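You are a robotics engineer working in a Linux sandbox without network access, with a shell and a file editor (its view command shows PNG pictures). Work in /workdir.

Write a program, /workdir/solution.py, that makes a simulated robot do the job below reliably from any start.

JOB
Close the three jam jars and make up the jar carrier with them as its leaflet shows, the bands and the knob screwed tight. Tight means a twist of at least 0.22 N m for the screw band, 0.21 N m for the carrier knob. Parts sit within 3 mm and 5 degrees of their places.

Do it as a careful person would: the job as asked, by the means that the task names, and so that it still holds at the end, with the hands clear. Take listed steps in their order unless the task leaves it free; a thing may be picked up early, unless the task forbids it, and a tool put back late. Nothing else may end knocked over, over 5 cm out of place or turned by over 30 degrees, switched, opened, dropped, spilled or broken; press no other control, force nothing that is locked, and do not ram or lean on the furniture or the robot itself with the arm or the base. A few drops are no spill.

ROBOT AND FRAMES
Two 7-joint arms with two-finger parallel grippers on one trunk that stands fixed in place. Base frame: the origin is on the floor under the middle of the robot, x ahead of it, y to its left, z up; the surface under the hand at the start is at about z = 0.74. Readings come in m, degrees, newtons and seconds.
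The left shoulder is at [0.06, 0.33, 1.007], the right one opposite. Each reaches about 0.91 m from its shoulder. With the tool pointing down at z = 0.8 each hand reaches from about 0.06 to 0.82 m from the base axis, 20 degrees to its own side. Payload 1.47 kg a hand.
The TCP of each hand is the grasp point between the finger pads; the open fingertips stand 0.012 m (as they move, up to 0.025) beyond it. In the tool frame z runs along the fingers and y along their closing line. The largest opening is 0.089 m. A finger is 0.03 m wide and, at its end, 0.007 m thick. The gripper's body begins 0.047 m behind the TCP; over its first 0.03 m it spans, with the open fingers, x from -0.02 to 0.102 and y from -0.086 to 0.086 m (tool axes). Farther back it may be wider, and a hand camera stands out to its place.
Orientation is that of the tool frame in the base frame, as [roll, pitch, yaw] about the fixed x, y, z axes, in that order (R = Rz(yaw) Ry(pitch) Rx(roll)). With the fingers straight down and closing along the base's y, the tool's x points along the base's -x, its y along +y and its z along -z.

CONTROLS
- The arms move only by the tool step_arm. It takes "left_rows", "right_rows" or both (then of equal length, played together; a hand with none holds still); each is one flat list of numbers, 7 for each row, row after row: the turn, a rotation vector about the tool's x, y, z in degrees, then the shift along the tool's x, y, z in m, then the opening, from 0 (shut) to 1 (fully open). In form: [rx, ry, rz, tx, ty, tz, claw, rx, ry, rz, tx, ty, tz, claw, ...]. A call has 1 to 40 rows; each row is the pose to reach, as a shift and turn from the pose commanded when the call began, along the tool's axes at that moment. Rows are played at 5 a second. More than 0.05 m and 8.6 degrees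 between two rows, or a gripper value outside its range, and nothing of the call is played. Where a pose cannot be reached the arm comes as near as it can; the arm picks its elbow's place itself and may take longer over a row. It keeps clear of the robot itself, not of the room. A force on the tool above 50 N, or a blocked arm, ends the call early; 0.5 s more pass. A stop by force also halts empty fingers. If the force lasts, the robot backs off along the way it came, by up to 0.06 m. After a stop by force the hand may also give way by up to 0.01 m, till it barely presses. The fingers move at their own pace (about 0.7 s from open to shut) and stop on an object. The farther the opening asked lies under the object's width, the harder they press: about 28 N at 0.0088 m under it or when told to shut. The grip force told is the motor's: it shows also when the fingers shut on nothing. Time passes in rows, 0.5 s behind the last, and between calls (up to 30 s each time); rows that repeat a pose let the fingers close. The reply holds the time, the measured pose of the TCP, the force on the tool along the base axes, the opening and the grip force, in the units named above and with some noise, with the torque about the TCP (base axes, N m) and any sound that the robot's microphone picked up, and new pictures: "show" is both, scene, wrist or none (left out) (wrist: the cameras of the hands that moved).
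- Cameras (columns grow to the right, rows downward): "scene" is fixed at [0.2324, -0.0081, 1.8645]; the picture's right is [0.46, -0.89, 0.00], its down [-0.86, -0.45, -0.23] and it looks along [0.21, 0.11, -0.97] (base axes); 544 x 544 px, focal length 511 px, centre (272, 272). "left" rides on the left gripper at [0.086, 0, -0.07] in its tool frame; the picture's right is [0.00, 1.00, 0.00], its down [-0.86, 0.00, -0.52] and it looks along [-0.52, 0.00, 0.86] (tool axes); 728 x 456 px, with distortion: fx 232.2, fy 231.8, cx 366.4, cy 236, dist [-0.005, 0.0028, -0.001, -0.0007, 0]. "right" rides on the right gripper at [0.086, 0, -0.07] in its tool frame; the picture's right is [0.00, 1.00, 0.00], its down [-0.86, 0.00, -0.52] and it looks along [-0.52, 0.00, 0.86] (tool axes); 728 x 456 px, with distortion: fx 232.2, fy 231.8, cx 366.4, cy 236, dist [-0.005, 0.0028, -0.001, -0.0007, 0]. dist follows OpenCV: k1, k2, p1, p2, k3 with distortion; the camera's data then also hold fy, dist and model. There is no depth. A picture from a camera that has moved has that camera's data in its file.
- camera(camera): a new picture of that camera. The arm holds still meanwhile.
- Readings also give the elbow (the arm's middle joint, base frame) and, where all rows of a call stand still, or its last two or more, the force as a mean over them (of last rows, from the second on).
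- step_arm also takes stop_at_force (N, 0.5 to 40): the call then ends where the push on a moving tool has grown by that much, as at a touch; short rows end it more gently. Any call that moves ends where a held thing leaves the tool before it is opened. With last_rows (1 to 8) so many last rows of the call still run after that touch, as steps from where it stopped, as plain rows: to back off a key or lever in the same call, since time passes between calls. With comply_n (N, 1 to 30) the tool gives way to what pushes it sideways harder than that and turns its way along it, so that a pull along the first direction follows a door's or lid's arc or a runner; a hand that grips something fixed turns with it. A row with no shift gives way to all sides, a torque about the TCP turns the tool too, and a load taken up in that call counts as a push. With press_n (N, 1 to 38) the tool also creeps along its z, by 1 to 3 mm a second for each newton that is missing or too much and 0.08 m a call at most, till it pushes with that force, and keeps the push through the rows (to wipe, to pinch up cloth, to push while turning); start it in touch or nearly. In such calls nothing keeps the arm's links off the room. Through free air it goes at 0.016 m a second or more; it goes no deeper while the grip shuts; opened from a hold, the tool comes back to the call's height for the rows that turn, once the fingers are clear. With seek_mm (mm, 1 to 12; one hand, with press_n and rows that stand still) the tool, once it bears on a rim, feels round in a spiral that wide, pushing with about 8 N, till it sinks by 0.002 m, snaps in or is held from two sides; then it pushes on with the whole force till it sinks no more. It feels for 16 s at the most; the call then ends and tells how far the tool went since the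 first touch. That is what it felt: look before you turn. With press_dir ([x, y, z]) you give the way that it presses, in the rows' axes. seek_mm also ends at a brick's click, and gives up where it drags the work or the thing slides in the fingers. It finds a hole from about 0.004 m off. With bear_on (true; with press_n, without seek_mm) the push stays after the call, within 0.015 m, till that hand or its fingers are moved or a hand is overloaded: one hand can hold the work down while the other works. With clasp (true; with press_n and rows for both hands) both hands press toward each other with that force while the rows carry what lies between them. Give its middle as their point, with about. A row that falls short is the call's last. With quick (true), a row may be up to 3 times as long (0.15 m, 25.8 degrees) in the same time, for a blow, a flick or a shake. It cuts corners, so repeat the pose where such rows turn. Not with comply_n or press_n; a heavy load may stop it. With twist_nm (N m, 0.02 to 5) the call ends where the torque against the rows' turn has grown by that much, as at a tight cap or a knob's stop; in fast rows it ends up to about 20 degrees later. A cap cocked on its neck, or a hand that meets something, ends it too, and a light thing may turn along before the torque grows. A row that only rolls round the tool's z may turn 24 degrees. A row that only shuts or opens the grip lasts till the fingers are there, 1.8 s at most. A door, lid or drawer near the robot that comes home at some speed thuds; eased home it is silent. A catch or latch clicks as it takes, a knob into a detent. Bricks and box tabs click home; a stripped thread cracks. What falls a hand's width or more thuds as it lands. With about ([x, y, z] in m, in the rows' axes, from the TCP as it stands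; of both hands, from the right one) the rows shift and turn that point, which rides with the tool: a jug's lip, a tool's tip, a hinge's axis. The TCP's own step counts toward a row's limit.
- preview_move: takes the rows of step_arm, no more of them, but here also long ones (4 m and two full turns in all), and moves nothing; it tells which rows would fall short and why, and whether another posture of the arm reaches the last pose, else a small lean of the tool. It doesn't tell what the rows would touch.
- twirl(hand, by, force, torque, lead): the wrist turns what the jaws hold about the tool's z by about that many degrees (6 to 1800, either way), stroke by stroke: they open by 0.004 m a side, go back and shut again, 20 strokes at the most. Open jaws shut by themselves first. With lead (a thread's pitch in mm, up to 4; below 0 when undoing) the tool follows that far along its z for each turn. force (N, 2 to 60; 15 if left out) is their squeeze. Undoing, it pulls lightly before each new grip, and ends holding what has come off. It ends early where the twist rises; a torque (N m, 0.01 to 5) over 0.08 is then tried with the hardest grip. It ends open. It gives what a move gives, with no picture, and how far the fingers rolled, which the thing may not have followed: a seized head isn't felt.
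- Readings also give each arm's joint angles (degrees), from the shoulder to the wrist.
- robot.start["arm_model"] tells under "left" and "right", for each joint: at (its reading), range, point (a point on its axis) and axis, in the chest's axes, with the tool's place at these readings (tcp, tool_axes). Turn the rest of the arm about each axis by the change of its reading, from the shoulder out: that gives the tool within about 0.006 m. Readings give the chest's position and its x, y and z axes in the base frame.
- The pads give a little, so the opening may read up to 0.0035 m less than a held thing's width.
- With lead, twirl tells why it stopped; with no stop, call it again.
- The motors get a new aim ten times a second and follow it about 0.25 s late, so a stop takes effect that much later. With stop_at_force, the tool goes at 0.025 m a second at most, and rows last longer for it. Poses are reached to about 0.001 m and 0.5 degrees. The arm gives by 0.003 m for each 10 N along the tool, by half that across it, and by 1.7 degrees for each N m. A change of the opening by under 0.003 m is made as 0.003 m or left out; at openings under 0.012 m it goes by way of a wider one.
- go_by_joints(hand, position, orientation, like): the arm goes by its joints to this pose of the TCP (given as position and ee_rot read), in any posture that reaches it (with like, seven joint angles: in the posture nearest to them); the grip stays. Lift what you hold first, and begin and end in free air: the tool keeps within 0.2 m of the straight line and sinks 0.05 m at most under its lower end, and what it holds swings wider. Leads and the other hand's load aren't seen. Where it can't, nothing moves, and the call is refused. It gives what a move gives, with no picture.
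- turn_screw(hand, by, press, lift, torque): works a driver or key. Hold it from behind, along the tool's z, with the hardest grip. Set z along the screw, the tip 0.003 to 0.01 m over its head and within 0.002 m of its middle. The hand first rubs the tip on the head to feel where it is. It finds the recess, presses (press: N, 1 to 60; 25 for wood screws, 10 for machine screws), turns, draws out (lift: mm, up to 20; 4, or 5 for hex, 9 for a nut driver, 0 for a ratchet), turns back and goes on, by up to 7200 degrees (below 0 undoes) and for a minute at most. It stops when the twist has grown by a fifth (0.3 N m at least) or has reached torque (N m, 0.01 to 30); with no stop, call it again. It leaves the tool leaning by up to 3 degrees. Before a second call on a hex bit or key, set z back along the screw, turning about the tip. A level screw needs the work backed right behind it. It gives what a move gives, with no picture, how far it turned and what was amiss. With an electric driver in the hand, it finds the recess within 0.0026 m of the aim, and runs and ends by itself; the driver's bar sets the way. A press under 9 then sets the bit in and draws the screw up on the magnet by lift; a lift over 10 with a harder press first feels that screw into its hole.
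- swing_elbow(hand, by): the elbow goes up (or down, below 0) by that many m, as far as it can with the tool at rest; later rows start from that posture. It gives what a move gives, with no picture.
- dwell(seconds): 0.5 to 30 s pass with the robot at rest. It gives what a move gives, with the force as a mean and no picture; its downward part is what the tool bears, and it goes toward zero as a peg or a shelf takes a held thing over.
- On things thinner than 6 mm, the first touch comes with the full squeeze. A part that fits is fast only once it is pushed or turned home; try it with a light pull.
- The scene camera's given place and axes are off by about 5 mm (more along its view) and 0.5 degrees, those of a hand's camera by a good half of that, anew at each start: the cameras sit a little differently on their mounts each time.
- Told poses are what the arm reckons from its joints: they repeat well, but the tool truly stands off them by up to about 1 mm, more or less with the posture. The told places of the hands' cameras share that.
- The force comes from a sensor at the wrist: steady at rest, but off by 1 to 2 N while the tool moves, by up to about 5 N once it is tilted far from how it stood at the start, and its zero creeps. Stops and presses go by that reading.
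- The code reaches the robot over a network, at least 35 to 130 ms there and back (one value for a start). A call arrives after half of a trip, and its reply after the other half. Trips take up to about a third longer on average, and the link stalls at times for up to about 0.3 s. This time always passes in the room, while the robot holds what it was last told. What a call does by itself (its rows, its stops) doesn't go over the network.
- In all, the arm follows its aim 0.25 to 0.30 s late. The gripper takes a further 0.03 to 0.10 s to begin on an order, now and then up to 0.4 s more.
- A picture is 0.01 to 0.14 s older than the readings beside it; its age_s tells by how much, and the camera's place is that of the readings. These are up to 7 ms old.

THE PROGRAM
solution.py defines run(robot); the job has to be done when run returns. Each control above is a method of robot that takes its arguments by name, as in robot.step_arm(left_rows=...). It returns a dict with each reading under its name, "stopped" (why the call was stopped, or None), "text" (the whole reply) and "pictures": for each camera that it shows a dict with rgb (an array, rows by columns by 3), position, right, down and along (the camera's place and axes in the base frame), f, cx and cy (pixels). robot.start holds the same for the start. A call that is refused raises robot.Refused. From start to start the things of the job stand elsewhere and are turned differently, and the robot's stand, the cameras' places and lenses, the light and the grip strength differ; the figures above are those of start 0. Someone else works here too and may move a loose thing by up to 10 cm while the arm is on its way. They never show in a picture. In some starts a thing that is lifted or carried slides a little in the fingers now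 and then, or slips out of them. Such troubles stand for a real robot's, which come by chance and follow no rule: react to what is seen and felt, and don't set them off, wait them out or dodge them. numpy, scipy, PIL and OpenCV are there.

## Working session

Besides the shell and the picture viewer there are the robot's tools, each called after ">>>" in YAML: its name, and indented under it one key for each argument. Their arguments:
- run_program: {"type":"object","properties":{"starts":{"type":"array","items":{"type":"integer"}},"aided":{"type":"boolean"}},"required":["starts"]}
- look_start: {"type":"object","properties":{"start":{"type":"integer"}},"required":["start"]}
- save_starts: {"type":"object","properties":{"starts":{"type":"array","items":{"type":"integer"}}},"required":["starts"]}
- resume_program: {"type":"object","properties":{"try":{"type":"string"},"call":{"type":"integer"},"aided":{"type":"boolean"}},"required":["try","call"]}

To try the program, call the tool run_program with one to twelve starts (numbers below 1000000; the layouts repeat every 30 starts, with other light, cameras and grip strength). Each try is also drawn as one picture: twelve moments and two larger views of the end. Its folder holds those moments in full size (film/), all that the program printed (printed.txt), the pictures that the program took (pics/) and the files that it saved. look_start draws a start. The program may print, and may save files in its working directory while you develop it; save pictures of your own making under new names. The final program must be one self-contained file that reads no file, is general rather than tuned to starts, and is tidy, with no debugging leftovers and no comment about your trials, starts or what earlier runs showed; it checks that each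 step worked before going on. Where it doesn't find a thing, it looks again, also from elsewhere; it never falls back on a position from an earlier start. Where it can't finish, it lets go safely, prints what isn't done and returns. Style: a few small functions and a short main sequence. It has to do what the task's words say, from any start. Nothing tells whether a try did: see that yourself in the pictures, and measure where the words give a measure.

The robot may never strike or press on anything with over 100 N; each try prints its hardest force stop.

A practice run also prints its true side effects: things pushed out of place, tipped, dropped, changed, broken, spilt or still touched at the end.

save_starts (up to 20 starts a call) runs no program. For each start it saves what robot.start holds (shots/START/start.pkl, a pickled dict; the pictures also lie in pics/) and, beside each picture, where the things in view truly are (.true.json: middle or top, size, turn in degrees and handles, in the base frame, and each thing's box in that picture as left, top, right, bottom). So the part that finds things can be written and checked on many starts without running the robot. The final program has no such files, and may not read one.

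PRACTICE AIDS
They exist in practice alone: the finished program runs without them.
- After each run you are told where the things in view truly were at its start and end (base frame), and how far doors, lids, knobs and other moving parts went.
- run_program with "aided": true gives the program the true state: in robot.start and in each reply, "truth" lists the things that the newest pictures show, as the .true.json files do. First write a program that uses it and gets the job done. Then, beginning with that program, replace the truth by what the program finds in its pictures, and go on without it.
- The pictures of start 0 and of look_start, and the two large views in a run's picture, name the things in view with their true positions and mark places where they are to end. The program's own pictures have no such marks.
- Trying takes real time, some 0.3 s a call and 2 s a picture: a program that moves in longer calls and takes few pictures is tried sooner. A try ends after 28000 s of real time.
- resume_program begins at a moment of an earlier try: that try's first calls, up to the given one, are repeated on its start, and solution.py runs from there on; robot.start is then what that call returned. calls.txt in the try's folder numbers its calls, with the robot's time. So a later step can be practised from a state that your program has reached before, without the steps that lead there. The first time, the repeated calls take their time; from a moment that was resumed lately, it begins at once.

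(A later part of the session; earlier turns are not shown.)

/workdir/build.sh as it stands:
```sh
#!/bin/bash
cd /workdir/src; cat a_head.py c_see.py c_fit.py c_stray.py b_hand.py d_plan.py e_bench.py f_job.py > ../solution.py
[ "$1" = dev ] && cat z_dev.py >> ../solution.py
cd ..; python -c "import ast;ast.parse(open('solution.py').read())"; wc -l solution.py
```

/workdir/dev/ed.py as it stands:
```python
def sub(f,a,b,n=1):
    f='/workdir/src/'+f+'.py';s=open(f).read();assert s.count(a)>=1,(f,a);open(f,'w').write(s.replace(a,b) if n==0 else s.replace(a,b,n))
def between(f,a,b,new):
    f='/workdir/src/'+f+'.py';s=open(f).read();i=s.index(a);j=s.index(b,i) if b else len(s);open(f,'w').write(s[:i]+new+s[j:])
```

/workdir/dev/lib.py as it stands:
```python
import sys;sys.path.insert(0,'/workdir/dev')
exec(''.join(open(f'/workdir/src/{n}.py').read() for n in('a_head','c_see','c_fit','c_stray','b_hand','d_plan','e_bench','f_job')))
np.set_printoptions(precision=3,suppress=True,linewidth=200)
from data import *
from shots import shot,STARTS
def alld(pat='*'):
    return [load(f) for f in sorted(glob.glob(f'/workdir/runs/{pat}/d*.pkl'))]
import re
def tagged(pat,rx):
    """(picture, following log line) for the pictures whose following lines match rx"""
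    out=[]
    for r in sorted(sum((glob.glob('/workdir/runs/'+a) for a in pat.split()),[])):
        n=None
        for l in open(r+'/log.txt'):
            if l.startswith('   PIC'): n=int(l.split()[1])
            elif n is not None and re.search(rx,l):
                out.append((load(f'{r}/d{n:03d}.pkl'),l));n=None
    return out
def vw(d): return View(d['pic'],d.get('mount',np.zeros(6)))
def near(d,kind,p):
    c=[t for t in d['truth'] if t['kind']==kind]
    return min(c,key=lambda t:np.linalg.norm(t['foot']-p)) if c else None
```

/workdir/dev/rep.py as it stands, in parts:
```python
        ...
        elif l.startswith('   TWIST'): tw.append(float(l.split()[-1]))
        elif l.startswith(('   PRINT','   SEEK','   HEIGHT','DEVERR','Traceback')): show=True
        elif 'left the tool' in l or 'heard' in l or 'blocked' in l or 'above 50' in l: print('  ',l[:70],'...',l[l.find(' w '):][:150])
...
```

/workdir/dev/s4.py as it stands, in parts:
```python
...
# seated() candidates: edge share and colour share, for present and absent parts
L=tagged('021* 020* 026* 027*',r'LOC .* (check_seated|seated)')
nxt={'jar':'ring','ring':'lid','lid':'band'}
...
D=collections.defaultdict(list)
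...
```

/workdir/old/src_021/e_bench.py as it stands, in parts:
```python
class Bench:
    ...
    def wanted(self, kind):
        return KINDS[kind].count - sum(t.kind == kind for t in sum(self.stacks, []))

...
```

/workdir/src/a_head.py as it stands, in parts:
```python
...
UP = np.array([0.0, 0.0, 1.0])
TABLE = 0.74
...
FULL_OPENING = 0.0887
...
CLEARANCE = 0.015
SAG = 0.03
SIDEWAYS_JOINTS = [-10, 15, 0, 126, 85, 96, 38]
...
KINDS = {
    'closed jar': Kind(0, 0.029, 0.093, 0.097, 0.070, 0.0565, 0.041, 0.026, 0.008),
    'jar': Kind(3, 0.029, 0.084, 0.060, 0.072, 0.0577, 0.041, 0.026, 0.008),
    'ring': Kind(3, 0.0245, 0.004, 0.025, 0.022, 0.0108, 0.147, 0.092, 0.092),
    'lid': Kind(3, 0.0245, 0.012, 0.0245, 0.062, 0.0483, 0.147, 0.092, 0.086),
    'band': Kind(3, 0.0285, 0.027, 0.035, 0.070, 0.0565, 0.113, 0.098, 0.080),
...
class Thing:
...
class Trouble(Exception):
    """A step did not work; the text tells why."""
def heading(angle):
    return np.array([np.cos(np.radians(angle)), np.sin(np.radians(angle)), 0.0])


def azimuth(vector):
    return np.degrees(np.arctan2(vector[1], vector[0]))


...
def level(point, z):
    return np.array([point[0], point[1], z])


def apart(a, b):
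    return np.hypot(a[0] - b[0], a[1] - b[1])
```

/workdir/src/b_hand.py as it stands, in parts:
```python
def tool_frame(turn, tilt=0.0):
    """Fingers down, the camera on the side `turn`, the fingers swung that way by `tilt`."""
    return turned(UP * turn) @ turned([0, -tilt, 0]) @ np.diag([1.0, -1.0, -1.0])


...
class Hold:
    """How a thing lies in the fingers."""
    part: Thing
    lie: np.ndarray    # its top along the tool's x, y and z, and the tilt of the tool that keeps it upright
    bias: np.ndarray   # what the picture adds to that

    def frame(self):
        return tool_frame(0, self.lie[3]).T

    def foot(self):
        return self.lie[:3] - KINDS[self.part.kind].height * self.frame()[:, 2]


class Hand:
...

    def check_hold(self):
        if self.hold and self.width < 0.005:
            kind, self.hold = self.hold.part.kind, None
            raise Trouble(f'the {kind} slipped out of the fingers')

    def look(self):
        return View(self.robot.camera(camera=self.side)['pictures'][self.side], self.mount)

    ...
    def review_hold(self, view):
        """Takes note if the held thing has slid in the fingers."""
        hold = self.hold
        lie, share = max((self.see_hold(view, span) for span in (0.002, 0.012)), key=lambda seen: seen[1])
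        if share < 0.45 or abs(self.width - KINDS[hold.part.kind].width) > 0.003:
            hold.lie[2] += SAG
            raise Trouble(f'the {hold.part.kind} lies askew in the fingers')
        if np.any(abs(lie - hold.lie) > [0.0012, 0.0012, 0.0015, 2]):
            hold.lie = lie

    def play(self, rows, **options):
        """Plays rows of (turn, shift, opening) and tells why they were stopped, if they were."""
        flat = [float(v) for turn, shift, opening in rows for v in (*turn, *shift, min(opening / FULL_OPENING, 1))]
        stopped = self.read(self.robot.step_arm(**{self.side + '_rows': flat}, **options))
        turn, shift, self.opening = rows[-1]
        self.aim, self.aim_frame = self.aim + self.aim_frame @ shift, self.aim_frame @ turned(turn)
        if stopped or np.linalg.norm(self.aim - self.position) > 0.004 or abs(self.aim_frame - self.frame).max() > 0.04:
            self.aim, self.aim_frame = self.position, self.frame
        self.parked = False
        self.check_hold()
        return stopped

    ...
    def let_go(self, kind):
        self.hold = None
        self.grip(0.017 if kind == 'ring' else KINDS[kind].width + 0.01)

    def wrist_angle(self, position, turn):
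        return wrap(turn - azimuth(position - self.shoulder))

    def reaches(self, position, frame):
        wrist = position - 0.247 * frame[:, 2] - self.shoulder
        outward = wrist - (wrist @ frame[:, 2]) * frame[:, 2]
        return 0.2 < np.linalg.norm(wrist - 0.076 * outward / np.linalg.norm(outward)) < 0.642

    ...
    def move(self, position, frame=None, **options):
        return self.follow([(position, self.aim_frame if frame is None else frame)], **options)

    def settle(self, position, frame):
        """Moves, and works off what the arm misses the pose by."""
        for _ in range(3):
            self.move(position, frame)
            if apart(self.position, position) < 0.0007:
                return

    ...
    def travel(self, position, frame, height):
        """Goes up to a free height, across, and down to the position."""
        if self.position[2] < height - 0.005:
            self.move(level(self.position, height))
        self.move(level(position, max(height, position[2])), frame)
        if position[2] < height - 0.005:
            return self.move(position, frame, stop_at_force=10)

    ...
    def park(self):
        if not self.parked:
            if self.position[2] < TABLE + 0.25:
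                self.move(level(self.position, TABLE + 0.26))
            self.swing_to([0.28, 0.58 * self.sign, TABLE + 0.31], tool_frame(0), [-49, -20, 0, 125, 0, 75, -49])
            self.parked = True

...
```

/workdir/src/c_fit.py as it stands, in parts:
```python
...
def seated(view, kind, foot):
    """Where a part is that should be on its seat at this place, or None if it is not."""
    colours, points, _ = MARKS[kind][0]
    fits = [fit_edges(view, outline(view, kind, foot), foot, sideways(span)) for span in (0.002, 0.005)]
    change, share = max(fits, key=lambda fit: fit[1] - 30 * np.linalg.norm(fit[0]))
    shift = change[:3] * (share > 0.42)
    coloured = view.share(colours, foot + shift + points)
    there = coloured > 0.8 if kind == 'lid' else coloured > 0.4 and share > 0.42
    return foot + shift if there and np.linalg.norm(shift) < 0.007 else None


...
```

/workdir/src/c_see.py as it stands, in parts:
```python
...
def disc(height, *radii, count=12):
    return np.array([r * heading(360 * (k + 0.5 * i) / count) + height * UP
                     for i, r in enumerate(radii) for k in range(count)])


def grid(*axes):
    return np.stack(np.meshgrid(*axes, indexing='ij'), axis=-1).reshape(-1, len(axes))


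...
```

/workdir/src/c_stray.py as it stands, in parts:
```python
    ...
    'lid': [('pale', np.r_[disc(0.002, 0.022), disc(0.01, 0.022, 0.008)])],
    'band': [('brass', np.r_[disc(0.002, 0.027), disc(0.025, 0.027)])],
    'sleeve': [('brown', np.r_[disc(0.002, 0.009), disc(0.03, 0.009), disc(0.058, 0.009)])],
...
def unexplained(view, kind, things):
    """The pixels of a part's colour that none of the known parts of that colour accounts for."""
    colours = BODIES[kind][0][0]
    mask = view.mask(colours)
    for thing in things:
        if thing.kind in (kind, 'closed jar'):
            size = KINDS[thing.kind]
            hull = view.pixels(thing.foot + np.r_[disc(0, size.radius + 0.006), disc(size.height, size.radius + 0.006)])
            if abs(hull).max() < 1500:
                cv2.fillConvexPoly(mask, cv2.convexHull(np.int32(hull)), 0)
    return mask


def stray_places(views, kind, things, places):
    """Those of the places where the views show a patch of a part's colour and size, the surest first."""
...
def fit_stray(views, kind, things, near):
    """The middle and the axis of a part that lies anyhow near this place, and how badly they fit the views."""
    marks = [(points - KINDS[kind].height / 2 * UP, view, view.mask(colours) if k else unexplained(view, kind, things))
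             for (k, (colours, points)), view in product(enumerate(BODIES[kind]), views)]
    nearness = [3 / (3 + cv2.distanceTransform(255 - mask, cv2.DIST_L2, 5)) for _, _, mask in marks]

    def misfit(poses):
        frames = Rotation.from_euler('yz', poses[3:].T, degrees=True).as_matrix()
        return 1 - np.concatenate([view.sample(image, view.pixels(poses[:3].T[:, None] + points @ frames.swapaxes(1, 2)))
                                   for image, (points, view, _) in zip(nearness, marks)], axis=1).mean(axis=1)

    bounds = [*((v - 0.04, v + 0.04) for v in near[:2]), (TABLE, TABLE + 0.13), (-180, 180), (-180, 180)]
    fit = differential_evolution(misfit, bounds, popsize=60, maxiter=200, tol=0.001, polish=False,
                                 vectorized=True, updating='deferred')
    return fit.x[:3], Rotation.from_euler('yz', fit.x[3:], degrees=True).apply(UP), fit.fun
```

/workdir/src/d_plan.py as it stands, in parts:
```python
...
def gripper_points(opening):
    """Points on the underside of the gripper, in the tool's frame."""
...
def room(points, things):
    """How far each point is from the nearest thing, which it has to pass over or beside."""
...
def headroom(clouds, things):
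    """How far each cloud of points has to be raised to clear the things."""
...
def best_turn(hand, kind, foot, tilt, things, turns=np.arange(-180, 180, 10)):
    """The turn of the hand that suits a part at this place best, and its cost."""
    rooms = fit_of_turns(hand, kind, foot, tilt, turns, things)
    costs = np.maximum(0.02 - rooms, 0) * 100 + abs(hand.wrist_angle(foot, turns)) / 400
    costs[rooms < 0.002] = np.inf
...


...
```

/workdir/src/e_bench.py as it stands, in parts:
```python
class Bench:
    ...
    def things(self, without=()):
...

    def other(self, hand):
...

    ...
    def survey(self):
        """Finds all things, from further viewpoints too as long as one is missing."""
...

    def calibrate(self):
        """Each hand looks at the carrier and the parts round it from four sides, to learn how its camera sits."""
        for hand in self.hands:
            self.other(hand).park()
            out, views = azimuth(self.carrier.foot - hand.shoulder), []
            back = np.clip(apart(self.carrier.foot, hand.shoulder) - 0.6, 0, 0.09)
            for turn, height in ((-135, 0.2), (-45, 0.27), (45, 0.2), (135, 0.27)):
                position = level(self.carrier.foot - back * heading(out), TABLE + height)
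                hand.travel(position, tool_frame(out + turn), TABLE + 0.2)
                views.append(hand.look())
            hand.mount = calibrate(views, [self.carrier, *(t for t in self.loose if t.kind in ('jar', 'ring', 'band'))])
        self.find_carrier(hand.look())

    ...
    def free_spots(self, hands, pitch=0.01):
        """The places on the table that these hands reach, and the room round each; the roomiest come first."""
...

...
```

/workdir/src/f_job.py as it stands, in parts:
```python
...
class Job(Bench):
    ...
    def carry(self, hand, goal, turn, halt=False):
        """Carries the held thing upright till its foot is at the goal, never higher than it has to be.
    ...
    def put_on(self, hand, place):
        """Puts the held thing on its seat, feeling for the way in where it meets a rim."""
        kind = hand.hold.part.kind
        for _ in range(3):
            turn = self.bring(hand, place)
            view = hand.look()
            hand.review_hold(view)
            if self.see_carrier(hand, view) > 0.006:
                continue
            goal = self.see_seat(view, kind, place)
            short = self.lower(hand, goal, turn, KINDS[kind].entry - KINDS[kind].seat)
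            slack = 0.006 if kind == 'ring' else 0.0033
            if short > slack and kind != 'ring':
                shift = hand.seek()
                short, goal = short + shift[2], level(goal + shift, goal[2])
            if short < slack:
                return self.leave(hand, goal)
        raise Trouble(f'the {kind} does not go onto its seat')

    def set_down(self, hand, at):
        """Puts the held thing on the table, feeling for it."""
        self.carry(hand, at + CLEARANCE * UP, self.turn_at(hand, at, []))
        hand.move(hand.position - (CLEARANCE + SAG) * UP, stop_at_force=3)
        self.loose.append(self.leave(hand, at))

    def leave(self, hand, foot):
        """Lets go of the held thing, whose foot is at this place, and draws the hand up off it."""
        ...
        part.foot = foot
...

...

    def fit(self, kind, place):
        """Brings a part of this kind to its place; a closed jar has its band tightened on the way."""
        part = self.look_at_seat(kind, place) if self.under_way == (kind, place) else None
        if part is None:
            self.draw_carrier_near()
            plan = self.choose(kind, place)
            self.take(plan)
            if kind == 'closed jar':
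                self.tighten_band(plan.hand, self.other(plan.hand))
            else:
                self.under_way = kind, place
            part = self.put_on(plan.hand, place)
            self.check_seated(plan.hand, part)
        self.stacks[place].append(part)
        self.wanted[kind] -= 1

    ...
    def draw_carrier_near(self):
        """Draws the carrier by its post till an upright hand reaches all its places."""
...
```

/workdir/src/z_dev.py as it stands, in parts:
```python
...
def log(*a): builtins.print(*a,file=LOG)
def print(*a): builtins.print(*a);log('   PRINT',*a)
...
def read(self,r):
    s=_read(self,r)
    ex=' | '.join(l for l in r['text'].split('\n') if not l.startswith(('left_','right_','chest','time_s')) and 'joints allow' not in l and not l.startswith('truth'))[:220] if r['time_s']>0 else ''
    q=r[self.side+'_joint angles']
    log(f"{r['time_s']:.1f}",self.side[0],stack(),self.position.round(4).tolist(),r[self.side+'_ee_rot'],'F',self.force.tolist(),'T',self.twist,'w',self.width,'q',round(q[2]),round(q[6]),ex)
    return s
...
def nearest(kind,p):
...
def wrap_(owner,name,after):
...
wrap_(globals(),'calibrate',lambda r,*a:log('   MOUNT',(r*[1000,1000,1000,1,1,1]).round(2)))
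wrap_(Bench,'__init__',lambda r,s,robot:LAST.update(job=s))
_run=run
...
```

```bash
cd /workdir/dev && sed -i "s/L=tagged('021\* 020\* 026\* 027\*'/L=tagged(' '.join(sys.argv[1:])/" s4.py && cat >> s4.py <<'E'
for k,a in D.items():
    b=np.array([r[:4] for r in a]);print(k,len(a),'edges',np.sort(b[:,0])[[0,1,2,-3,-2,-1]].round(2),'colour',np.sort(b[:,1])[[0,1,2,-3,-2,-1]].round(2))
E
timeout 550 python s4.py '027*' '028*' '029*' 2>&1 | cut -c1-260 | tail -11
```

```text
(no output)
```

```bash
cd /workdir/dev && timeout 550 python s4.py '028*' 2>&1 | cut -c1-260 | tail -11; echo rc $?; free -m; df -h /workdir | tail -1
```

```text
rc 0
               total        used        free      shared  buff/cache   available
Mem:            3984         375        2804          13        1043        3609
Swap:              0           0           0
/dev/vda        252G  4.9G   77G   7% /
```

```bash
cd /workdir && grep "LOC" runs/028_start61/log.txt | awk '{print $2,$3,$4}' | sed 's/\[.*//' | sort | uniq -c; grep "PIC" runs/028_start61/log.txt | awk '{print $3}' | sort | uniq -c
```

```text
      3 band <lambda><check_seated<fit 
      3 band <lambda><check_seated<reach_thread 
      3 band spot<take<fit 
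      3 band take<fit<insist 
     17 carrier see_carrier<put_on<fit 
      1 carrier spot<find_carrier<calibrate 
      3 closed jar <lambda><check_seated<fit
      3 closed jar spot<take<fit
      3 closed jar take<fit<insist
      3 jar <lambda><check_seated<fit 
      3 jar see_seat<put_on<fit 
      3 jar spot<take<fit 
      3 jar take<fit<insist 
      1 knob <lambda><check_seated<fit 
      1 knob <lambda><check_seated<reach_thread 
      1 knob spot<take<fit 
      1 knob take<fit<insist 
      3 lid <lambda><check_seated<fit 
      3 lid spot<take<fit 
      3 lid take<fit<insist 
      3 mouth see_seat<put_on<fit 
      3 ring <lambda><check_seated<fit 
      3 ring spot<take<fit 
      3 ring take<fit<insist 
      1 sleeve <lambda><check_seated<fit 
      1 sleeve spot<take<fit 
      1 sleeve take<fit<insist 
     17 bring<put_on
      9 calibrate<make_up
     17 check_seated<fit
      4 check_seated<reach_thread
     17 grasp<take
     17 put_on<fit
      1 see_height<screw_knob
      7 survey<make_up
     34 take<fit
      3 tighten_band<fit
      3 turn_band<tighten_band
```

```bash
cd /workdir/dev && sed -i "s/r'LOC .\* (check_seated|seated)'/r'LOC .*check_seated'/" s4.py && timeout 550 python s4.py '027*' '028*' '029*' 2>&1 | cut -c1-260 | tail -11
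```

```text
     [0.61 1.   1.   0.67] 029_start65/d136.pkl
jar 83 edges [0.69 0.69 0.69 0.94 0.95 0.95] colour [0.82 0.83 0.88 1.   1.   1.  ]
no ring 83 edges [0.34 0.37 0.38 0.56 0.58 0.58] colour [0. 0. 0. 0. 0. 0.]
ring 73 edges [0.56 0.56 0.59 0.82 0.82 0.84] colour [0.67 0.69 0.69 0.88 0.9  1.  ]
no lid 73 edges [0.23 0.24 0.25 0.53 0.54 0.57] colour [0.   0.   0.   0.17 0.17 0.19]
lid 64 edges [0.38 0.39 0.41 0.79 0.8  0.89] colour [0.81 0.98 1.   1.   1.   1.  ]
no band 64 edges [0.13 0.15 0.15 0.31 0.31 0.33] colour [0.   0.   0.   0.6  0.66 0.67]
band 114 edges [0.61 0.63 0.63 0.92 0.95 0.95] colour [1. 1. 1. 1. 1. 1.]
closed jar 50 edges [0.56 0.6  0.64 0.87 0.88 0.88] colour [1. 1. 1. 1. 1. 1.]
sleeve 16 edges [0.56 0.59 0.6  0.77 0.83 0.84] colour [0.59 0.69 0.71 0.89 0.91 0.94]
knob 32 edges [0.58 0.58 0.58 0.77 0.78 0.8 ] colour [0.96 0.98 1.   1.   1.   1.  ]
```

```bash
cd /workdir && grep -h "left the tool" runs/02[0-9]*/log.txt | sed 's/.* w /w /' | cut -c1-60 | sort | awk '{print $2}' | tr '\n' ' '; cp -r src old/src_029b; PYTHONPATH=dev python - <<'E'
from ed import *
sub('c_fit',"""    there = coloured > 0.8 if kind == 'lid' else coloured > 0.4 and share > 0.42
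""","""    there = {'lid': coloured > 0.6, 'band': coloured > 0.85}.get(kind, coloured > 0.4 and share > 0.42)
""")
sub('a_head','SAG = 0.03','SAG = 0.04')
sub('b_hand',"""    bias: np.ndarray   # what the picture adds to that
""","""    bias: np.ndarray   # what the picture adds to that
    sag: float = 0.0   # how much lower than that it may hang
""")
sub('b_hand',"self.lie[:3] - KINDS[self.part.kind].height * self.frame()[:, 2]","self.lie[:3] - (KINDS[self.part.kind].height + self.sag) * self.frame()[:, 2]")
sub('b_hand',"hold.lie[2] += SAG","hold.sag = SAG")
sub('c_stray',"thing.kind in (kind, 'closed jar')","thing.kind in (kind.split()[-1], 'closed jar')")
sub('c_stray',"disc(0.025, 0.027)])]","disc(0.026, 0.027, 0.02)])]")
open('src/d_plan.py','a').write('''
def stray_grip(hand, kind, middle, axis, things):
    """The best way to take a part that lies anyhow: position, turn, tilt, and the tilt that then stands it upright."""
    size, grips = KINDS[kind], []
    points = gripper_points(size.opening)
    for turn, tilt, side in product(range(0, 360, 10), range(-30, 61, 10), (1, -1)):
        frame = tool_frame(turn, tilt)
        x, y, z = frame.T
        if kind == 'ring':
            spoke = np.cross(axis, np.cross(side * y + 0.2 * UP, axis))
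            spoke /= np.linalg.norm(spoke)
            point, upright, awry = middle + 0.0222 * spoke, tilt, (np.hypot(*axis[:2]) - spoke[2]) / 2
        else:
            point = middle + max(size.height / 2 - 0.033, 0) * axis
            upright, awry = np.degrees(np.arctan2(axis @ x, -axis @ z)), abs(axis @ y)
        if awry > 0.2 or not -30 <= upright < 72 or abs(hand.wrist_angle(point, turn)) > 160:
            continue
        for depth in np.minimum([0.002, 0.004, 0.007, 0.012, 0.02], 2 * size.height):
            position = point + (depth - points[:, 2].max()) * z
            body = position + points @ frame.T
            free = min(room(body, things).min(), body[:, 2].min() - TABLE, 0.005)
            if free > -0.001 and hand.reaches(position + 0.02 * UP, frame):
                cost = awry + (abs(tilt) + abs(upright)) / 300 - 0.15 * np.log(depth) - 30 * free
                grips.append((cost, position, turn, tilt, upright))
    return min(grips, key=lambda grip: grip[0])[1:] if grips else None

''')
sub('e_bench','''    def calibrate(self):
        """Each hand looks at the carrier and the parts round it from four sides, to learn how its camera sits."""
        for hand in self.hands:
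            self.other(hand).park()
            out, views = azimuth(self.carrier.foot - hand.shoulder), []
            back = np.clip(apart(self.carrier.foot, hand.shoulder) - 0.6, 0, 0.09)
            for turn, height in ((-135, 0.2), (-45, 0.27), (45, 0.2), (135, 0.27)):
                position = level(self.carrier.foot - back * heading(out), TABLE + height)
                hand.travel(position, tool_frame(out + turn), TABLE + 0.2)
                views.append(hand.look())
            hand.mount''','''    def look_round(self, hand, place, heights):
        """Views of a place from four sides, with the hand at these heights over the table."""
        self.other(hand).park()
        hand.opening = FULL_OPENING
        out, views = azimuth(place - hand.shoulder), []
        back = np.clip(apart(place, hand.shoulder) - 0.6, 0, 0.09)
        for turn, height in zip((-135, -45, 45, 135), heights):
            position, frame = level(place - back * heading(out), TABLE + height), tool_frame(out + turn)
            position[2] += headroom(position + gripper_points(FULL_OPENING)[None] @ frame.T, self.things())[0]
            hand.travel(position, frame, TABLE + 0.2)
            views.append(hand.look())
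        return views

    def calibrate(self):
        """Each hand looks at the carrier and the parts round it, to learn how its camera sits."""
        for hand in self.hands:
            views = self.look_round(hand, self.carrier.foot, [0.2, 0.27] * 2)
            hand.mount''')
sub('f_job','''        hand.move(hand.position - (CLEARANCE + SAG) * UP, stop_at_force=3)
        self.loose.append(self.leave(hand, at))
''','''        hand.move(hand.position - (2 * CLEARANCE + hand.hold.sag) * UP, stop_at_force=3)
        self.loose.append(self.leave(hand, at))
''')
sub('f_job','''    def fit(self, kind, place):''','''    def rescue(self, kind):
        """Searches for a part that has fallen, and stands it on the table again."""
        places = grid(np.arange(0.26, 0.85, 0.01), np.arange(-0.55, 0.65, 0.01), np.arange(0.01, 0.1, 0.028) + TABLE)
        for near in stray_places(self.views, kind, self.things(), places):
            hands = sorted(self.hands, key=lambda h: apart(near, h.shoulder))
            views = self.look_round(hands[0], near, [near[2] - TABLE + 0.1] * 4)
            middle, axis, misfit = fit_stray(views, kind, self.things(), near)
            for hand in hands if misfit < 0.45 else []:
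                grip = stray_grip(hand, kind, middle, axis, self.things())
                if grip:
                    self.stand_up(hand, kind, middle + KINDS[kind].height / 2 * axis, *grip)
                    return self.survey()

    def stand_up(self, hand, kind, top, position, turn, tilt, upright):
        """Takes a fallen part, carries it to a free spot as it lay, and rights it there."""
        self.other(hand).park()
        hand.opening = KINDS[kind].opening
        hand.travel(position + 0.05 * UP, tool_frame(turn, tilt), TABLE + 0.21)
        hand.settle(position + 0.04 * UP, tool_frame(turn, tilt))
        hand.move(position - 0.001 * UP, stop_at_force=3)
        hand.grip(0)
        if hand.width < 0.002 or hand.width < KINDS[kind].width - 0.012:
            hand.grip(KINDS[kind].opening)
            raise Trouble(f'the fingers missed the fallen {kind}')
        hand.hold = Hold(Thing(kind, top), np.r_[(top - position) @ hand.frame, tilt], np.zeros(4), SAG)
        spots = self.free_spots([hand], 0.03)[0][:20]
        at = min(spots, key=lambda s: best_turn(hand, kind, s, upright, self.things())[1] + apart(s, spots[0]))
        self.carry(hand, at + CLEARANCE * UP, best_turn(hand, kind, at, upright, self.things())[0])
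        hand.hold.lie[3] = upright
        self.set_down(hand, at)

    def fit(self, kind, place):''')
sub('f_job','''        if part is None:
            self.draw_carrier_near()
''','''        if part is None:
            if sum(t.kind == kind for t in self.loose) < self.wanted[kind]:
                self.rescue(kind)
            self.draw_carrier_near()
''')
sub('f_job','''        for _ in range(3):
            try:
                return step''','''        for _ in range(6):
            try:
                return step''')
sub('c_stray','''    return fit.x[:3], Rotation.from_euler('yz', fit.x[3:], degrees=True).apply(UP), fit.fun
''','''    axis = Rotation.from_euler('yz', fit.x[3:], degrees=True).apply(UP)
    return fit.x[:3], -axis if axis[2] < 0 and kind in ('ring', 'lid', 'sleeve') else axis, fit.fun
''')
sub('z_dev',"wrap_(Bench,'__init__'","""def a_stray(r,views,kind,things,near):
    t=nearest(kind,near);log('   STRAY',kind,'near',near,'fit',r[0],r[1].round(2),'tilt %.0f misfit %.2f'%(np.degrees(np.arccos(r[1][2])),r[2]),'TRUE',t and (((r[0]-t['centre'])*1000).round(1),t['tilt']))
wrap_(globals(),'fit_stray',a_stray)
wrap_(globals(),'stray_grip',lambda r,h,*a:log('   GRIP',h.side,r))
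wrap_(Bench,'__init__'""")
E
sed -i "s/'   HEIGHT',/'   HEIGHT','   STRAY','   GRIP',/" dev/rep.py; ./build.sh dev; grep -n "PRINT" runs/029_start66/log.txt runs/029_start72/log.txt; tail -3 runs/029_start66/calls.txt; ls runs/029_start66 | grep -v pkl
```

```text
0.0 0.0 0.0 0.0 0.0 0.0 0.0 0.0 0.0 0.0 0.0 0.0 0.0 0.0 0.0 0.0 0.0 0.0 0.0008 0.004 0.0053 0.0127 0.0163 0.0207 0.0367 0.0372 1374 solution.py
runs/029_start66/log.txt:152:   PRINT Looking again: the ring slipped out of the fingers
runs/029_start66/log.txt:210:   PRINT Looking again: the ring slipped out of the fingers
runs/029_start66/log.txt:302:   PRINT Looking again: the ring lies askew in the fingers
runs/029_start66/log.txt:386:   PRINT Looking again: no ring is within reach
runs/029_start66/log.txt:427:   PRINT Looking again: no ring is within reach
runs/029_start66/log.txt:466:   PRINT Looking again: no ring is within reach
runs/029_start66/log.txt:505:   PRINT Not finished: no ring is within reach
runs/029_start72/log.txt:206:   PRINT Looking again: the ring slipped out of the fingers
runs/029_start72/log.txt:303:   PRINT Looking again: the ring does not go onto its seat
runs/029_start72/log.txt:388:   PRINT Looking again: no ring is within reach
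runs/029_start72/log.txt:429:   PRINT Looking again: no ring is within reach
runs/029_start72/log.txt:468:   PRINT Looking again: no ring is within reach
runs/029_start72/log.txt:507:   PRINT Not finished: no ring is within reach
372 839.9 s camera
373 843.1 s go_by_joints
374 843.2 s camera
calls.txt
film
film.png
log.txt
pics
printed.txt
solution.py
```

```bash
cd /workdir && grep -h -A3 "left the tool" runs/02[0-9]*/log.txt | grep -v " w 0.0 .*left the" | grep -A3 "left the tool" | cut -c1-420 | head -40
```

```text
116.7 l move<travel<bring [0.476, 0.2509, 0.9426] [179.8, -0.1, -9.9] F [-0.2, -0.1, -0.6] T -0.01 w 0.004 q 41 -5 stopped in row 5 (left hand): the held thing left the tool; the commanded pose is now the measured one
   PRINT Looking again: the jar slipped out of the fingers
118.1 l move<travel<survey [0.4762, 0.2508, 0.9899] [179.8, -0.1, -9.9] F [-0.2, -0.1, 0.0] T 0.0 w 0.0889 q 39 -6 heard: thud
120.3 l move<travel<survey [0.3795, 0.4499, 1.0801] [-180.0, -20.0, -0.2] F [-0.2, 0.0, -0.2] T -0.01 w 0.0889 q 7 -34 
--
658.1 l move<travel<tighten_band [0.5336, -0.0553, 0.9625] [-179.8, -0.1, 3.4] F [-0.2, -0.1, -0.4] T -0.01 w 0.0053 q 20 49 stopped in row 4 (left hand): the held thing left the tool; the commanded pose is now the measured one
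660.0 l move<travel<tighten_band [0.5, 0.0003, 1.1001] [-180.0, 0.1, 0.2] F [0.0, -0.1, -0.1] T 0.0 w 0.0 q 21 41 
   PRINT Not finished: the band slipped out of the fingers
662.7 l swing_to<park<<module> [0.28, 0.5802, 1.0494] [-179.9, 0.1, 0.1] F [-0.1, -0.4, -0.1] T 0.0 w 0.0 q -1 -48 
--
580.5 r move<travel<bring [0.5816, -0.33, 0.9316] [-179.9, 0.0, -0.1] F [1.2, -0.3, -0.1] T 0.0 w 0.0127 q 29 5 heard: thud | stopped in row 7 (right hand): the held thing left the tool; the commanded pose is now the measured one
583.9 r move<travel<bring [0.5185, 0.1065, 0.9316] [180.0, -0.1, 49.8] F [0.9, 0.3, -0.1] T 0.0 w 0.0 q 40 8 
   PRINT Looking again: the lid slipped out of the fingers
585.3 r move<park<survey [0.5181, 0.1064, 1.0003] [180.0, -0.1, 49.8] F [0.9, 0.0, -0.3] T 0.0 w 0.0 q 40 6 
--
201.8 l carry<bring<put_on [0.5246, 0.2284, 0.8408] [179.9, -0.2, 13.8] F [-0.2, -0.6, 1.8] T 0.0 w 0.0367 q 15 29 stopped in row 15 (left hand): the held thing left the tool; the commanded pose is now the measured one
   PIC 31 bring<put_on
   HOLD jar review_hold<bring 0.002 [ 1.8 -0.1  2.1  1.6] share 0.27 TRUE (array([-1.5, -0.1, 40.6]), 1)
   HOLD jar review_hold<bring 0.012 [ -8.2   0.1 -11.8 -18.3] share 0.53 TRUE (array([-1.5, -0.1, 40.6]), 1)
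--
1086.1 r carry<tighten_band<fit [0.5315, 0.1466, 0.8608] [179.7, -0.3, 20.7] F [0.3, -1.6, 7.5] T -0.04 w 0.0207 q 36 38 stopped in row 17 (right hand): the held thing left the tool; the commanded pose is now the measured one
1087.7 l grip<tighten_band<fit [0.2799, 0.5797, 1.0501] [-179.8, 0.0, -0.1] F [-0.4, -0.5, -0.5] T 0.0 w 0.0887 q -1 -48 
1091.2 l swing_to<tighten_band<fit [0.5353, 0.3199, 1.0503] [-171.3, 89.3, 100.1] F [-0.4, 0.0, -1.7] T 0.08 w 0.0887 q -2 48 
   PIC 121 tighten_band<fit
--
498.9 r carry<bring<put_on [0.4735, -0.2361, 0.7938] [-179.7, 0.2, 5.0] F [1.2, 1.1, -0.1] T 0.0 w 0.0008 q 36 16 stopped in row 9 (right hand): the held thing left the tool; the commanded pose is now the measured one
   PRINT Looking again: the lid slipped out of the fingers
501.1 r move<park<survey [0.4732, -0.2362, 0.9996] [-179.6, 0.3, 4.8] F [0.9, 0.1, 0.3] T 0.0 w 0.0 q 34 2 
503.1 r swing_to<park<survey [0.279, -0.5809, 1.0498] [179.9, 0.0, 0.1] F [1.1, 0.1, -0.1] T 0.0 w 0.0 q -2 -48 
--
560.5 r carry<bring<put_on [0.6731, -0.0401, 0.8361] [179.8, 0.1, 88.8] F [0.8, 0.1, 0.4] T -0.01 w 0.0163 q 31 -51 stopped in row 6 (right hand): the held thing left the tool; the commanded pose is now the measured one
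   PIC 95 bring<put_on
   HOLD lid review_hold<bring 0.002 [ 1.6  0.7 -6.2 -0.3] share 0.26 TRUE (array([-3.7,  6.7, 71.2]), 0)
   HOLD lid review_hold<bring 0.012 [-10.7   1.7 -14.   -8.4] share 0.32 TRUE (array([-3.7,  6.7, 71.2]), 0)
--
183.2 l carry<bring<put_on [0.532, 0.2883, 0.8413] [-180.0, -0.1, 26.3] F [0.4, 0.1, 1.2] T 0.03 w 0.0372 q 16 35 stopped in row 16 (left hand): the held thing left the tool; the commanded pose is now the measured one
   PIC 31 bring<put_on
   HOLD jar review_hold<bring 0.002 [ 0.4  1.1 -1.3  1.9] share 0.17 TRUE (array([ 5.9, -1.1, 40. ]), 2)
   HOLD jar review_hold<bring 0.012 [-13.    1.   -9.5 -19.5] share 0.45 TRUE (array([ 5.9, -1.1, 40. ]), 2)
```

```bash
cd /workdir && PYTHONPATH=dev python - <<'E'
from ed import *
sub('b_hand','''    def check_hold(self):
        if self.hold and self.width < 0.005:
            kind, self.hold = self.hold.part.kind, None
''','''    def check_hold(self, stopped):
        if self.hold and (self.width < 0.0015 or 'left the tool' in str(stopped)):
            kind = self.hold.part.kind
            self.let_go(kind)
''')
sub('b_hand','self.check_hold()','self.check_hold(stopped)')
sub('z_dev',"round(q[6]),ex)","round(q[6]),ex,*['STOP='+str(s)[-40:]]*bool(s))")
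E
./build.sh dev
```

```text
1375 solution.py
```

>>> run_program:
  starts: [66,70,72,74,76,77,78,79]
  aided: true

```text
start 66: the program ran to its end; ended at 1352 s after 618 calls; force stops 0; side effects: none; picture: runs/030_start66/film.png
truly, at the start (base frame, m): jar carrier middle [0.502, 0.133, 0.813], turned 88.0 degrees; glass-top jar middle [0.735, 0.117, 0.782], turned -122.0 degrees; sealing ring middle [0.465, -0.063, 0.756], turned -98.0 degrees; glass disc lid middle [0.637, -0.178, 0.746], turned -98.0 degrees; glass-top jar middle [0.551, 0.321, 0.782], turned 89.0 degrees; sealing ring middle [0.454, -0.144, 0.756], turned -98.0 degrees; glass disc lid middle [0.7, -0.104, 0.746], turned -102.0 degrees; glass-top jar middle [0.66, 0.315, 0.782], turned 138.0 degrees; sealing ring middle [0.443, -0.225, 0.756], turned -98.0 degrees; glass disc lid middle [0.575, -0.287, 0.746], turned 71.0 degrees; wooden sleeve middle [0.584, -0.005, 0.77], turned -138.0 degrees; screw band middle [0.674, 0.224, 0.753], turned 10.0 degrees; screw band middle [0.485, 0.42, 0.753], turned 148.0 degrees; screw band middle [0.813, 0.434, 0.753], turned 121.0 degrees; carrier knob middle [0.756, 0.017, 0.755], turned -77.0 degrees; ribbed drying board middle [0.454, -0.144, 0.747], turned -98.0 degrees
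truly, at the end (base frame, m): jar carrier middle [0.502, 0.133, 0.813], turned 88.0 degrees; glass-top jar middle [0.565, 0.129, 0.79], turned -37.0 degrees; glass disc lid middle [0.565, 0.129, 0.832], turned -8.0 degrees; glass-top jar middle [0.47, 0.081, 0.79], turned 22.0 degrees; glass disc lid middle [0.47, 0.08, 0.832], turned -144.0 degrees; glass-top jar middle [0.473, 0.186, 0.79], turned -49.0 degrees; glass disc lid middle [0.473, 0.187, 0.832], turned -152.0 degrees; wooden sleeve middle [0.502, 0.133, 0.845], turned -126.0 degrees; screw band middle [0.473, 0.186, 0.827], turned -36.0 degrees; screw band middle [0.47, 0.081, 0.827], turned -68.0 degrees; screw band middle [0.565, 0.129, 0.827], turned -42.0 degrees; carrier knob middle [0.502, 0.133, 0.89], turned -66.0 degrees
The carrier is made up; the bands and the knob are tight.

start 70: the program ran to its end; ended at 1441 s after 661 calls; force stops 0; side effects: none; picture: runs/030_start70/film.png
truly, at the start (base frame, m): jar carrier middle [0.561, 0.032, 0.813], turned -89.0 degrees; glass-top jar middle [0.575, 0.363, 0.782], turned 45.0 degrees; sealing ring middle [0.521, -0.165, 0.756], turned -100.0 degrees; glass disc lid middle [0.657, -0.16, 0.746], turned -98.0 degrees; glass-top jar middle [0.638, 0.202, 0.782], turned -68.0 degrees; sealing ring middle [0.506, -0.245, 0.756], turned -100.0 degrees; glass disc lid middle [0.395, -0.302, 0.746], turned 52.0 degrees; glass-top jar middle [0.389, 0.476, 0.782], turned -138.0 degrees; sealing ring middle [0.492, -0.326, 0.756], turned -100.0 degrees; glass disc lid middle [0.67, -0.314, 0.746], turned 103.0 degrees; wooden sleeve middle [0.747, 0.109, 0.77], turned 62.0 degrees; screw band middle [0.729, -0.065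, 0.753], turned -178.0 degrees; screw band middle [0.449, 0.318, 0.753], turned 8.0 degrees; screw band middle [0.685, 0.359, 0.753], turned 126.0 degrees; carrier knob middle [0.809, -0.24, 0.755], turned -171.0 degrees; ribbed drying board middle [0.506, -0.245, 0.747], turned -100.0 degrees
truly, at the end (base frame, m): jar carrier middle [0.561, 0.032, 0.813], turned -89.0 degrees; glass-top jar middle [0.5, 0.031, 0.79], turned -62.0 degrees; glass disc lid middle [0.595, -0.02, 0.832], turned -76.0 degrees; glass-top jar middle [0.592, 0.088, 0.79], turned -20.0 degrees; glass disc lid middle [0.592, 0.088, 0.832], turned 71.0 degrees; glass-top jar middle [0.595, -0.021, 0.79], turned -155.0 degrees; glass disc lid middle [0.501, 0.031, 0.832], turned -57.0 degrees; wooden sleeve middle [0.562, 0.032, 0.845], turned 70.0 degrees; screw band middle [0.592, 0.088, 0.827], turned 45.0 degrees; screw band middle [0.595, -0.021, 0.827], turned -142.0 degrees; screw band middle [0.5, 0.031, 0.827], turned -139.0 degrees; carrier knob middle [0.561, 0.032, 0.89], turned -146.0 degrees
Looking again: the jar lies askew in the fingers
The carrier is made up; the bands and the knob are tight.

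start 72: the program ran to its end; ended at 1385 s after 621 calls; force stops 0; side effects: none; picture: runs/030_start72/film.png
truly, at the start (base frame, m): jar carrier middle [0.507, 0.11, 0.813], turned 11.0 degrees; glass-top jar middle [0.491, 0.325, 0.782], turned 63.0 degrees; sealing ring middle [0.433, -0.096, 0.756], turned -79.0 degrees; glass disc lid middle [0.842, -0.201, 0.746], turned -120.0 degrees; glass-top jar middle [0.698, 0.211, 0.782], turned -150.0 degrees; sealing ring middle [0.448, -0.177, 0.756], turned -79.0 degrees; glass disc lid middle [0.68, 0.121, 0.746], turned -85.0 degrees; glass-top jar middle [0.411, 0.504, 0.782], turned 69.0 degrees; sealing ring middle [0.463, -0.257, 0.756], turned -79.0 degrees; glass disc lid middle [0.691, -0.193, 0.746], turned 52.0 degrees; wooden sleeve middle [0.576, -0.084, 0.77], turned -122.0 degrees; screw band middle [0.581, 0.299, 0.753], turned -2.0 degrees; screw band middle [0.592, 0.578, 0.753], turned 51.0 degrees; screw band middle [0.737, 0.446, 0.753], turned 140.0 degrees; carrier knob middle [0.531, -0.346, 0.755], turned -28.0 degrees; ribbed drying board middle [0.448, -0.177, 0.747], turned -79.0 degrees
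truly, at the end (base frame, m): jar carrier middle [0.507, 0.11, 0.813], turned 11.0 degrees; glass-top jar middle [0.449, 0.131, 0.79], turned -53.0 degrees; glass disc lid middle [0.519, 0.049, 0.832], turned -5.0 degrees; glass-top jar middle [0.555, 0.151, 0.79], turned -57.0 degrees; glass disc lid middle [0.45, 0.131, 0.832], turned -152.0 degrees; glass-top jar middle [0.519, 0.049, 0.79], turned 20.0 degrees; glass disc lid middle [0.555, 0.151, 0.832], turned 128.0 degrees; wooden sleeve middle [0.507, 0.111, 0.845], turned -110.0 degrees; screw band middle [0.519, 0.049, 0.827], turned -164.0 degrees; screw band middle [0.449, 0.131, 0.827], turned 100.0 degrees; screw band middle [0.555, 0.151, 0.827], turned -13.0 degrees; carrier knob middle [0.507, 0.11, 0.89], turned 3.0 degrees
Looking again: the ring slipped out of the fingers
The carrier is made up; the bands and the knob are tight.

start 74: the program ran to its end; ended at 1328 s after 607 calls; force stops 0; side effects: none; picture: runs/030_start74/film.png
truly, at the start (base frame, m): jar carrier middle [0.481, 0.154, 0.813], turned -88.0 degrees; glass-top jar middle [0.399, 0.391, 0.782], turned -143.0 degrees; sealing ring middle [0.369, -0.038, 0.756], turned -101.0 degrees; glass disc lid middle [0.661, -0.219, 0.746], turned 81.0 degrees; glass-top jar middle [0.551, 0.351, 0.782], turned 12.0 degrees; sealing ring middle [0.353, -0.118, 0.756], turned -101.0 degrees; glass disc lid middle [0.664, -0.026, 0.746], turned -130.0 degrees; glass-top jar middle [0.452, 0.58, 0.782], turned -124.0 degrees; sealing ring middle [0.338, -0.199, 0.756], turned -101.0 degrees; glass disc lid middle [0.576, -0.122, 0.746], turned 27.0 degrees; wooden sleeve middle [0.604, -0.256, 0.77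], turned 155.0 degrees; screw band middle [0.672, 0.063, 0.753], turned -74.0 degrees; screw band middle [0.633, 0.471, 0.753], turned -12.0 degrees; screw band middle [0.674, 0.335, 0.753], turned 0.0 degrees; carrier knob middle [0.491, -0.064, 0.755], turned 141.0 degrees; ribbed drying board middle [0.353, -0.118, 0.747], turned -101.0 degrees
truly, at the end (base frame, m): jar carrier middle [0.482, 0.154, 0.813], turned -88.0 degrees; glass-top jar middle [0.516, 0.101, 0.79], turned -148.0 degrees; glass disc lid middle [0.42, 0.15, 0.832], turned -87.0 degrees; glass-top jar middle [0.512, 0.209, 0.79], turned 134.0 degrees; glass disc lid middle [0.516, 0.101, 0.832], turned -62.0 degrees; glass-top jar middle [0.42, 0.15, 0.79], turned 87.0 degrees; glass disc lid middle [0.512, 0.209, 0.832], turned 147.0 degrees; wooden sleeve middle [0.482, 0.154, 0.845], turned -165.0 degrees; screw band middle [0.512, 0.209, 0.827], turned -28.0 degrees; screw band middle [0.42, 0.15, 0.827], turned 84.0 degrees; screw band middle [0.516, 0.101, 0.827], turned 178.0 degrees; carrier knob middle [0.482, 0.154, 0.89], turned 146.0 degrees
Looking again: the lid is no longer where it stood
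The carrier is made up; the bands and the knob are tight.

start 76: the program ran to its end; ended at 1272 s after 589 calls; force stops 0; side effects: none; picture: runs/030_start76/film.png
truly, at the start (base frame, m): jar carrier middle [0.509, 0.107, 0.813], turned -87.0 degrees; glass-top jar middle [0.34, 0.136, 0.782], turned -104.0 degrees; sealing ring middle [0.457, -0.073, 0.756], turned -97.0 degrees; glass disc lid middle [0.67, 0.113, 0.746], turned 143.0 degrees; glass-top jar middle [0.544, 0.394, 0.782], turned 42.0 degrees; sealing ring middle [0.447, -0.154, 0.756], turned -97.0 degrees; glass disc lid middle [0.335, -0.272, 0.746], turned 32.0 degrees; glass-top jar middle [0.36, 0.278, 0.782], turned 94.0 degrees; sealing ring middle [0.438, -0.235, 0.756], turned -97.0 degrees; glass disc lid middle [0.539, -0.306, 0.746], turned 155.0 degrees; wooden sleeve middle [0.657, -0.059, 0.77], turned 19.0 degrees; screw band middle [0.649, 0.283, 0.753], turned -147.0 degrees; screw band middle [0.692, 0.398, 0.753], turned -112.0 degrees; screw band middle [0.602, 0.512, 0.753], turned -96.0 degrees; carrier knob middle [0.327, -0.062, 0.755], turned -168.0 degrees; ribbed drying board middle [0.447, -0.154, 0.747], turned -97.0 degrees
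truly, at the end (base frame, m): jar carrier middle [0.509, 0.107, 0.813], turned -87.0 degrees; glass-top jar middle [0.448, 0.104, 0.79], turned 179.0 degrees; glass disc lid middle [0.544, 0.055, 0.832], turned -153.0 degrees; glass-top jar middle [0.538, 0.163, 0.79], turned 148.0 degrees; glass disc lid middle [0.538, 0.163, 0.832], turned 132.0 degrees; glass-top jar middle [0.544, 0.055, 0.79], turned 108.0 degrees; glass disc lid middle [0.448, 0.104, 0.832], turned 8.0 degrees; wooden sleeve middle [0.509, 0.108, 0.845], turned 18.0 degrees; screw band middle [0.448, 0.104, 0.827], turned -30.0 degrees; screw band middle [0.538, 0.163, 0.827], turned 113.0 degrees; screw band middle [0.544, 0.055, 0.827], turned 91.0 degrees; carrier knob middle [0.509, 0.107, 0.89], turned -142.0 degrees
The carrier is made up; the bands and the knob are tight.

start 77: the program ran to its end; ended at 1377 s after 611 calls; force stops 0; side effects: none; picture: runs/030_start77/film.png
truly, at the start (base frame, m): jar carrier middle [0.637, 0.084, 0.813], turned -86.0 degrees; glass-top jar middle [0.599, 0.343, 0.782], turned -53.0 degrees; sealing ring middle [0.464, -0.075, 0.756], turned -95.0 degrees; glass disc lid middle [0.393, 0.031, 0.746], turned -141.0 degrees; glass-top jar middle [0.472, 0.391, 0.782], turned 56.0 degrees; sealing ring middle [0.456, -0.157, 0.756], turned -95.0 degrees; glass disc lid middle [0.554, -0.09, 0.746], turned 7.0 degrees; glass-top jar middle [0.476, 0.251, 0.782], turned -37.0 degrees; sealing ring middle [0.449, -0.238, 0.756], turned -95.0 degrees; glass disc lid middle [0.667, -0.095, 0.746], turned -125.0 degrees; wooden sleeve middle [0.803, -0.123, 0.77], turned 121.0 degrees; screw band middle [0.399,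 0.145, 0.753], turned -77.0 degrees; screw band middle [0.69, 0.307, 0.753], turned 5.0 degrees; screw band middle [0.6, 0.612, 0.753], turned 163.0 degrees; carrier knob middle [0.549, -0.164, 0.755], turned -161.0 degrees; ribbed drying board middle [0.456, -0.157, 0.747], turned -95.0 degrees
truly, at the end (base frame, m): jar carrier middle [0.637, 0.084, 0.813], turned -86.0 degrees; glass-top jar middle [0.665, 0.141, 0.79], turned -147.0 degrees; glass disc lid middle [0.666, 0.142, 0.832], turned 125.0 degrees; glass-top jar middle [0.674, 0.034, 0.79], turned 60.0 degrees; glass disc lid middle [0.674, 0.033, 0.832], turned 82.0 degrees; glass-top jar middle [0.577, 0.08, 0.79], turned -123.0 degrees; glass disc lid middle [0.577, 0.079, 0.832], turned 55.0 degrees; wooden sleeve middle [0.638, 0.085, 0.845], turned 131.0 degrees; screw band middle [0.674, 0.034, 0.827], turned 161.0 degrees; screw band middle [0.665, 0.141, 0.827], turned 47.0 degrees; screw band middle [0.577, 0.08, 0.827], turned -122.0 degrees; carrier knob middle [0.637, 0.084, 0.89], turned -140.0 degrees
Looking again: the jar is no longer where it stood
The carrier is made up; the bands and the knob are tight.

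start 78: the program ran to its end; ended at 1285 s after 587 calls; force stops 0; side effects: none; picture: runs/030_start78/film.png
truly, at the start (base frame, m): jar carrier middle [0.595, -0.051, 0.813], turned -87.0 degrees; glass-top jar middle [0.552, 0.122, 0.782], turned 105.0 degrees; sealing ring middle [0.552, -0.24, 0.756], turned -110.0 degrees; glass disc lid middle [0.436, -0.12, 0.746], turned 33.0 degrees; glass-top jar middle [0.388, 0.242, 0.782], turned 46.0 degrees; sealing ring middle [0.524, -0.317, 0.756], turned -110.0 degrees; glass disc lid middle [0.765, -0.376, 0.746], turned -16.0 degrees; glass-top jar middle [0.395, 0.369, 0.782], turned 32.0 degrees; sealing ring middle [0.496, -0.394, 0.756], turned -110.0 degrees; glass disc lid middle [0.379, -0.349, 0.746], turned 100.0 degrees; wooden sleeve middle [0.683, 0.148, 0.77], turned 0.0 degrees; screw band middle [0.515, 0.396, 0.753], turned -25.0 degrees; screw band middle [0.388, 0.131, 0.753], turned 74.0 degrees; screw band middle [0.621, 0.335, 0.753], turned -83.0 degrees; carrier knob middle [0.635, -0.213, 0.755], turned 36.0 degrees; ribbed drying board middle [0.524, -0.317, 0.747], turned -110.0 degrees
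truly, at the end (base frame, m): jar carrier middle [0.595, -0.051, 0.813], turned -87.0 degrees; glass-top jar middle [0.623, 0.005, 0.79], turned 105.0 degrees; glass disc lid middle [0.533, -0.054, 0.832], turned -68.0 degrees; glass-top jar middle [0.629, -0.103, 0.79], turned 80.0 degrees; glass disc lid middle [0.629, -0.102, 0.832], turned 28.0 degrees; glass-top jar middle [0.533, -0.054, 0.79], turned -47.0 degrees; glass disc lid middle [0.624, 0.005, 0.832], turned 110.0 degrees; wooden sleeve middle [0.595, -0.051, 0.845], turned -23.0 degrees; screw band middle [0.533, -0.054, 0.827], turned 118.0 degrees; screw band middle [0.629, -0.103, 0.827], turned -109.0 degrees; screw band middle [0.623, 0.005, 0.827], turned 92.0 degrees; carrier knob middle [0.595, -0.051, 0.89], turned 17.0 degrees
The carrier is made up; the bands and the knob are tight.

start 79: the program ran to its end; ended at 1283 s after 585 calls; force stops 0; side effects: none; picture: runs/030_start79/film.png
truly, at the start (base frame, m): jar carrier middle [0.519, 0.044, 0.813], turned 180.0 degrees; glass-top jar middle [0.427, 0.424, 0.782], turned -68.0 degrees; sealing ring middle [0.456, -0.119, 0.756], turned -92.0 degrees; glass disc lid middle [0.539, -0.302, 0.746], turned 146.0 degrees; glass-top jar middle [0.355, 0.08, 0.782], turned 59.0 degrees; sealing ring middle [0.453, -0.201, 0.756], turned -92.0 degrees; glass disc lid middle [0.678, -0.045, 0.746], turned -150.0 degrees; glass-top jar middle [0.6, 0.525, 0.782], turned -25.0 degrees; sealing ring middle [0.451, -0.283, 0.756], turned -92.0 degrees; glass disc lid middle [0.336, -0.319, 0.746], turned 62.0 degrees; wooden sleeve middle [0.695, -0.264, 0.77], turned 165.0 degrees; screw band middle [0.321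, 0.184, 0.753], turned -101.0 degrees; screw band middle [0.734, 0.426, 0.753], turned 10.0 degrees; screw band middle [0.455, 0.302, 0.753], turned -40.0 degrees; carrier knob middle [0.493, -0.398, 0.755], turned 19.0 degrees; ribbed drying board middle [0.453, -0.201, 0.747], turned -92.0 degrees
truly, at the end (base frame, m): jar carrier middle [0.519, 0.044, 0.813], turned 180.0 degrees; glass-top jar middle [0.466, 0.014, 0.79], turned -174.0 degrees; glass disc lid middle [0.466, 0.013, 0.832], turned 10.0 degrees; glass-top jar middle [0.574, 0.012, 0.79], turned 129.0 degrees; glass disc lid middle [0.573, 0.012, 0.832], turned -90.0 degrees; glass-top jar middle [0.52, 0.107, 0.79], turned 109.0 degrees; glass disc lid middle [0.52, 0.108, 0.832], turned 176.0 degrees; wooden sleeve middle [0.519, 0.045, 0.845], turned -165.0 degrees; screw band middle [0.574, 0.012, 0.827], turned 135.0 degrees; screw band middle [0.52, 0.107, 0.827], turned -71.0 degrees; screw band middle [0.466, 0.014, 0.827], turned 78.0 degrees; carrier knob middle [0.519, 0.044, 0.89], turned 59.0 degrees
The carrier is made up; the bands and the knob are tight.
```

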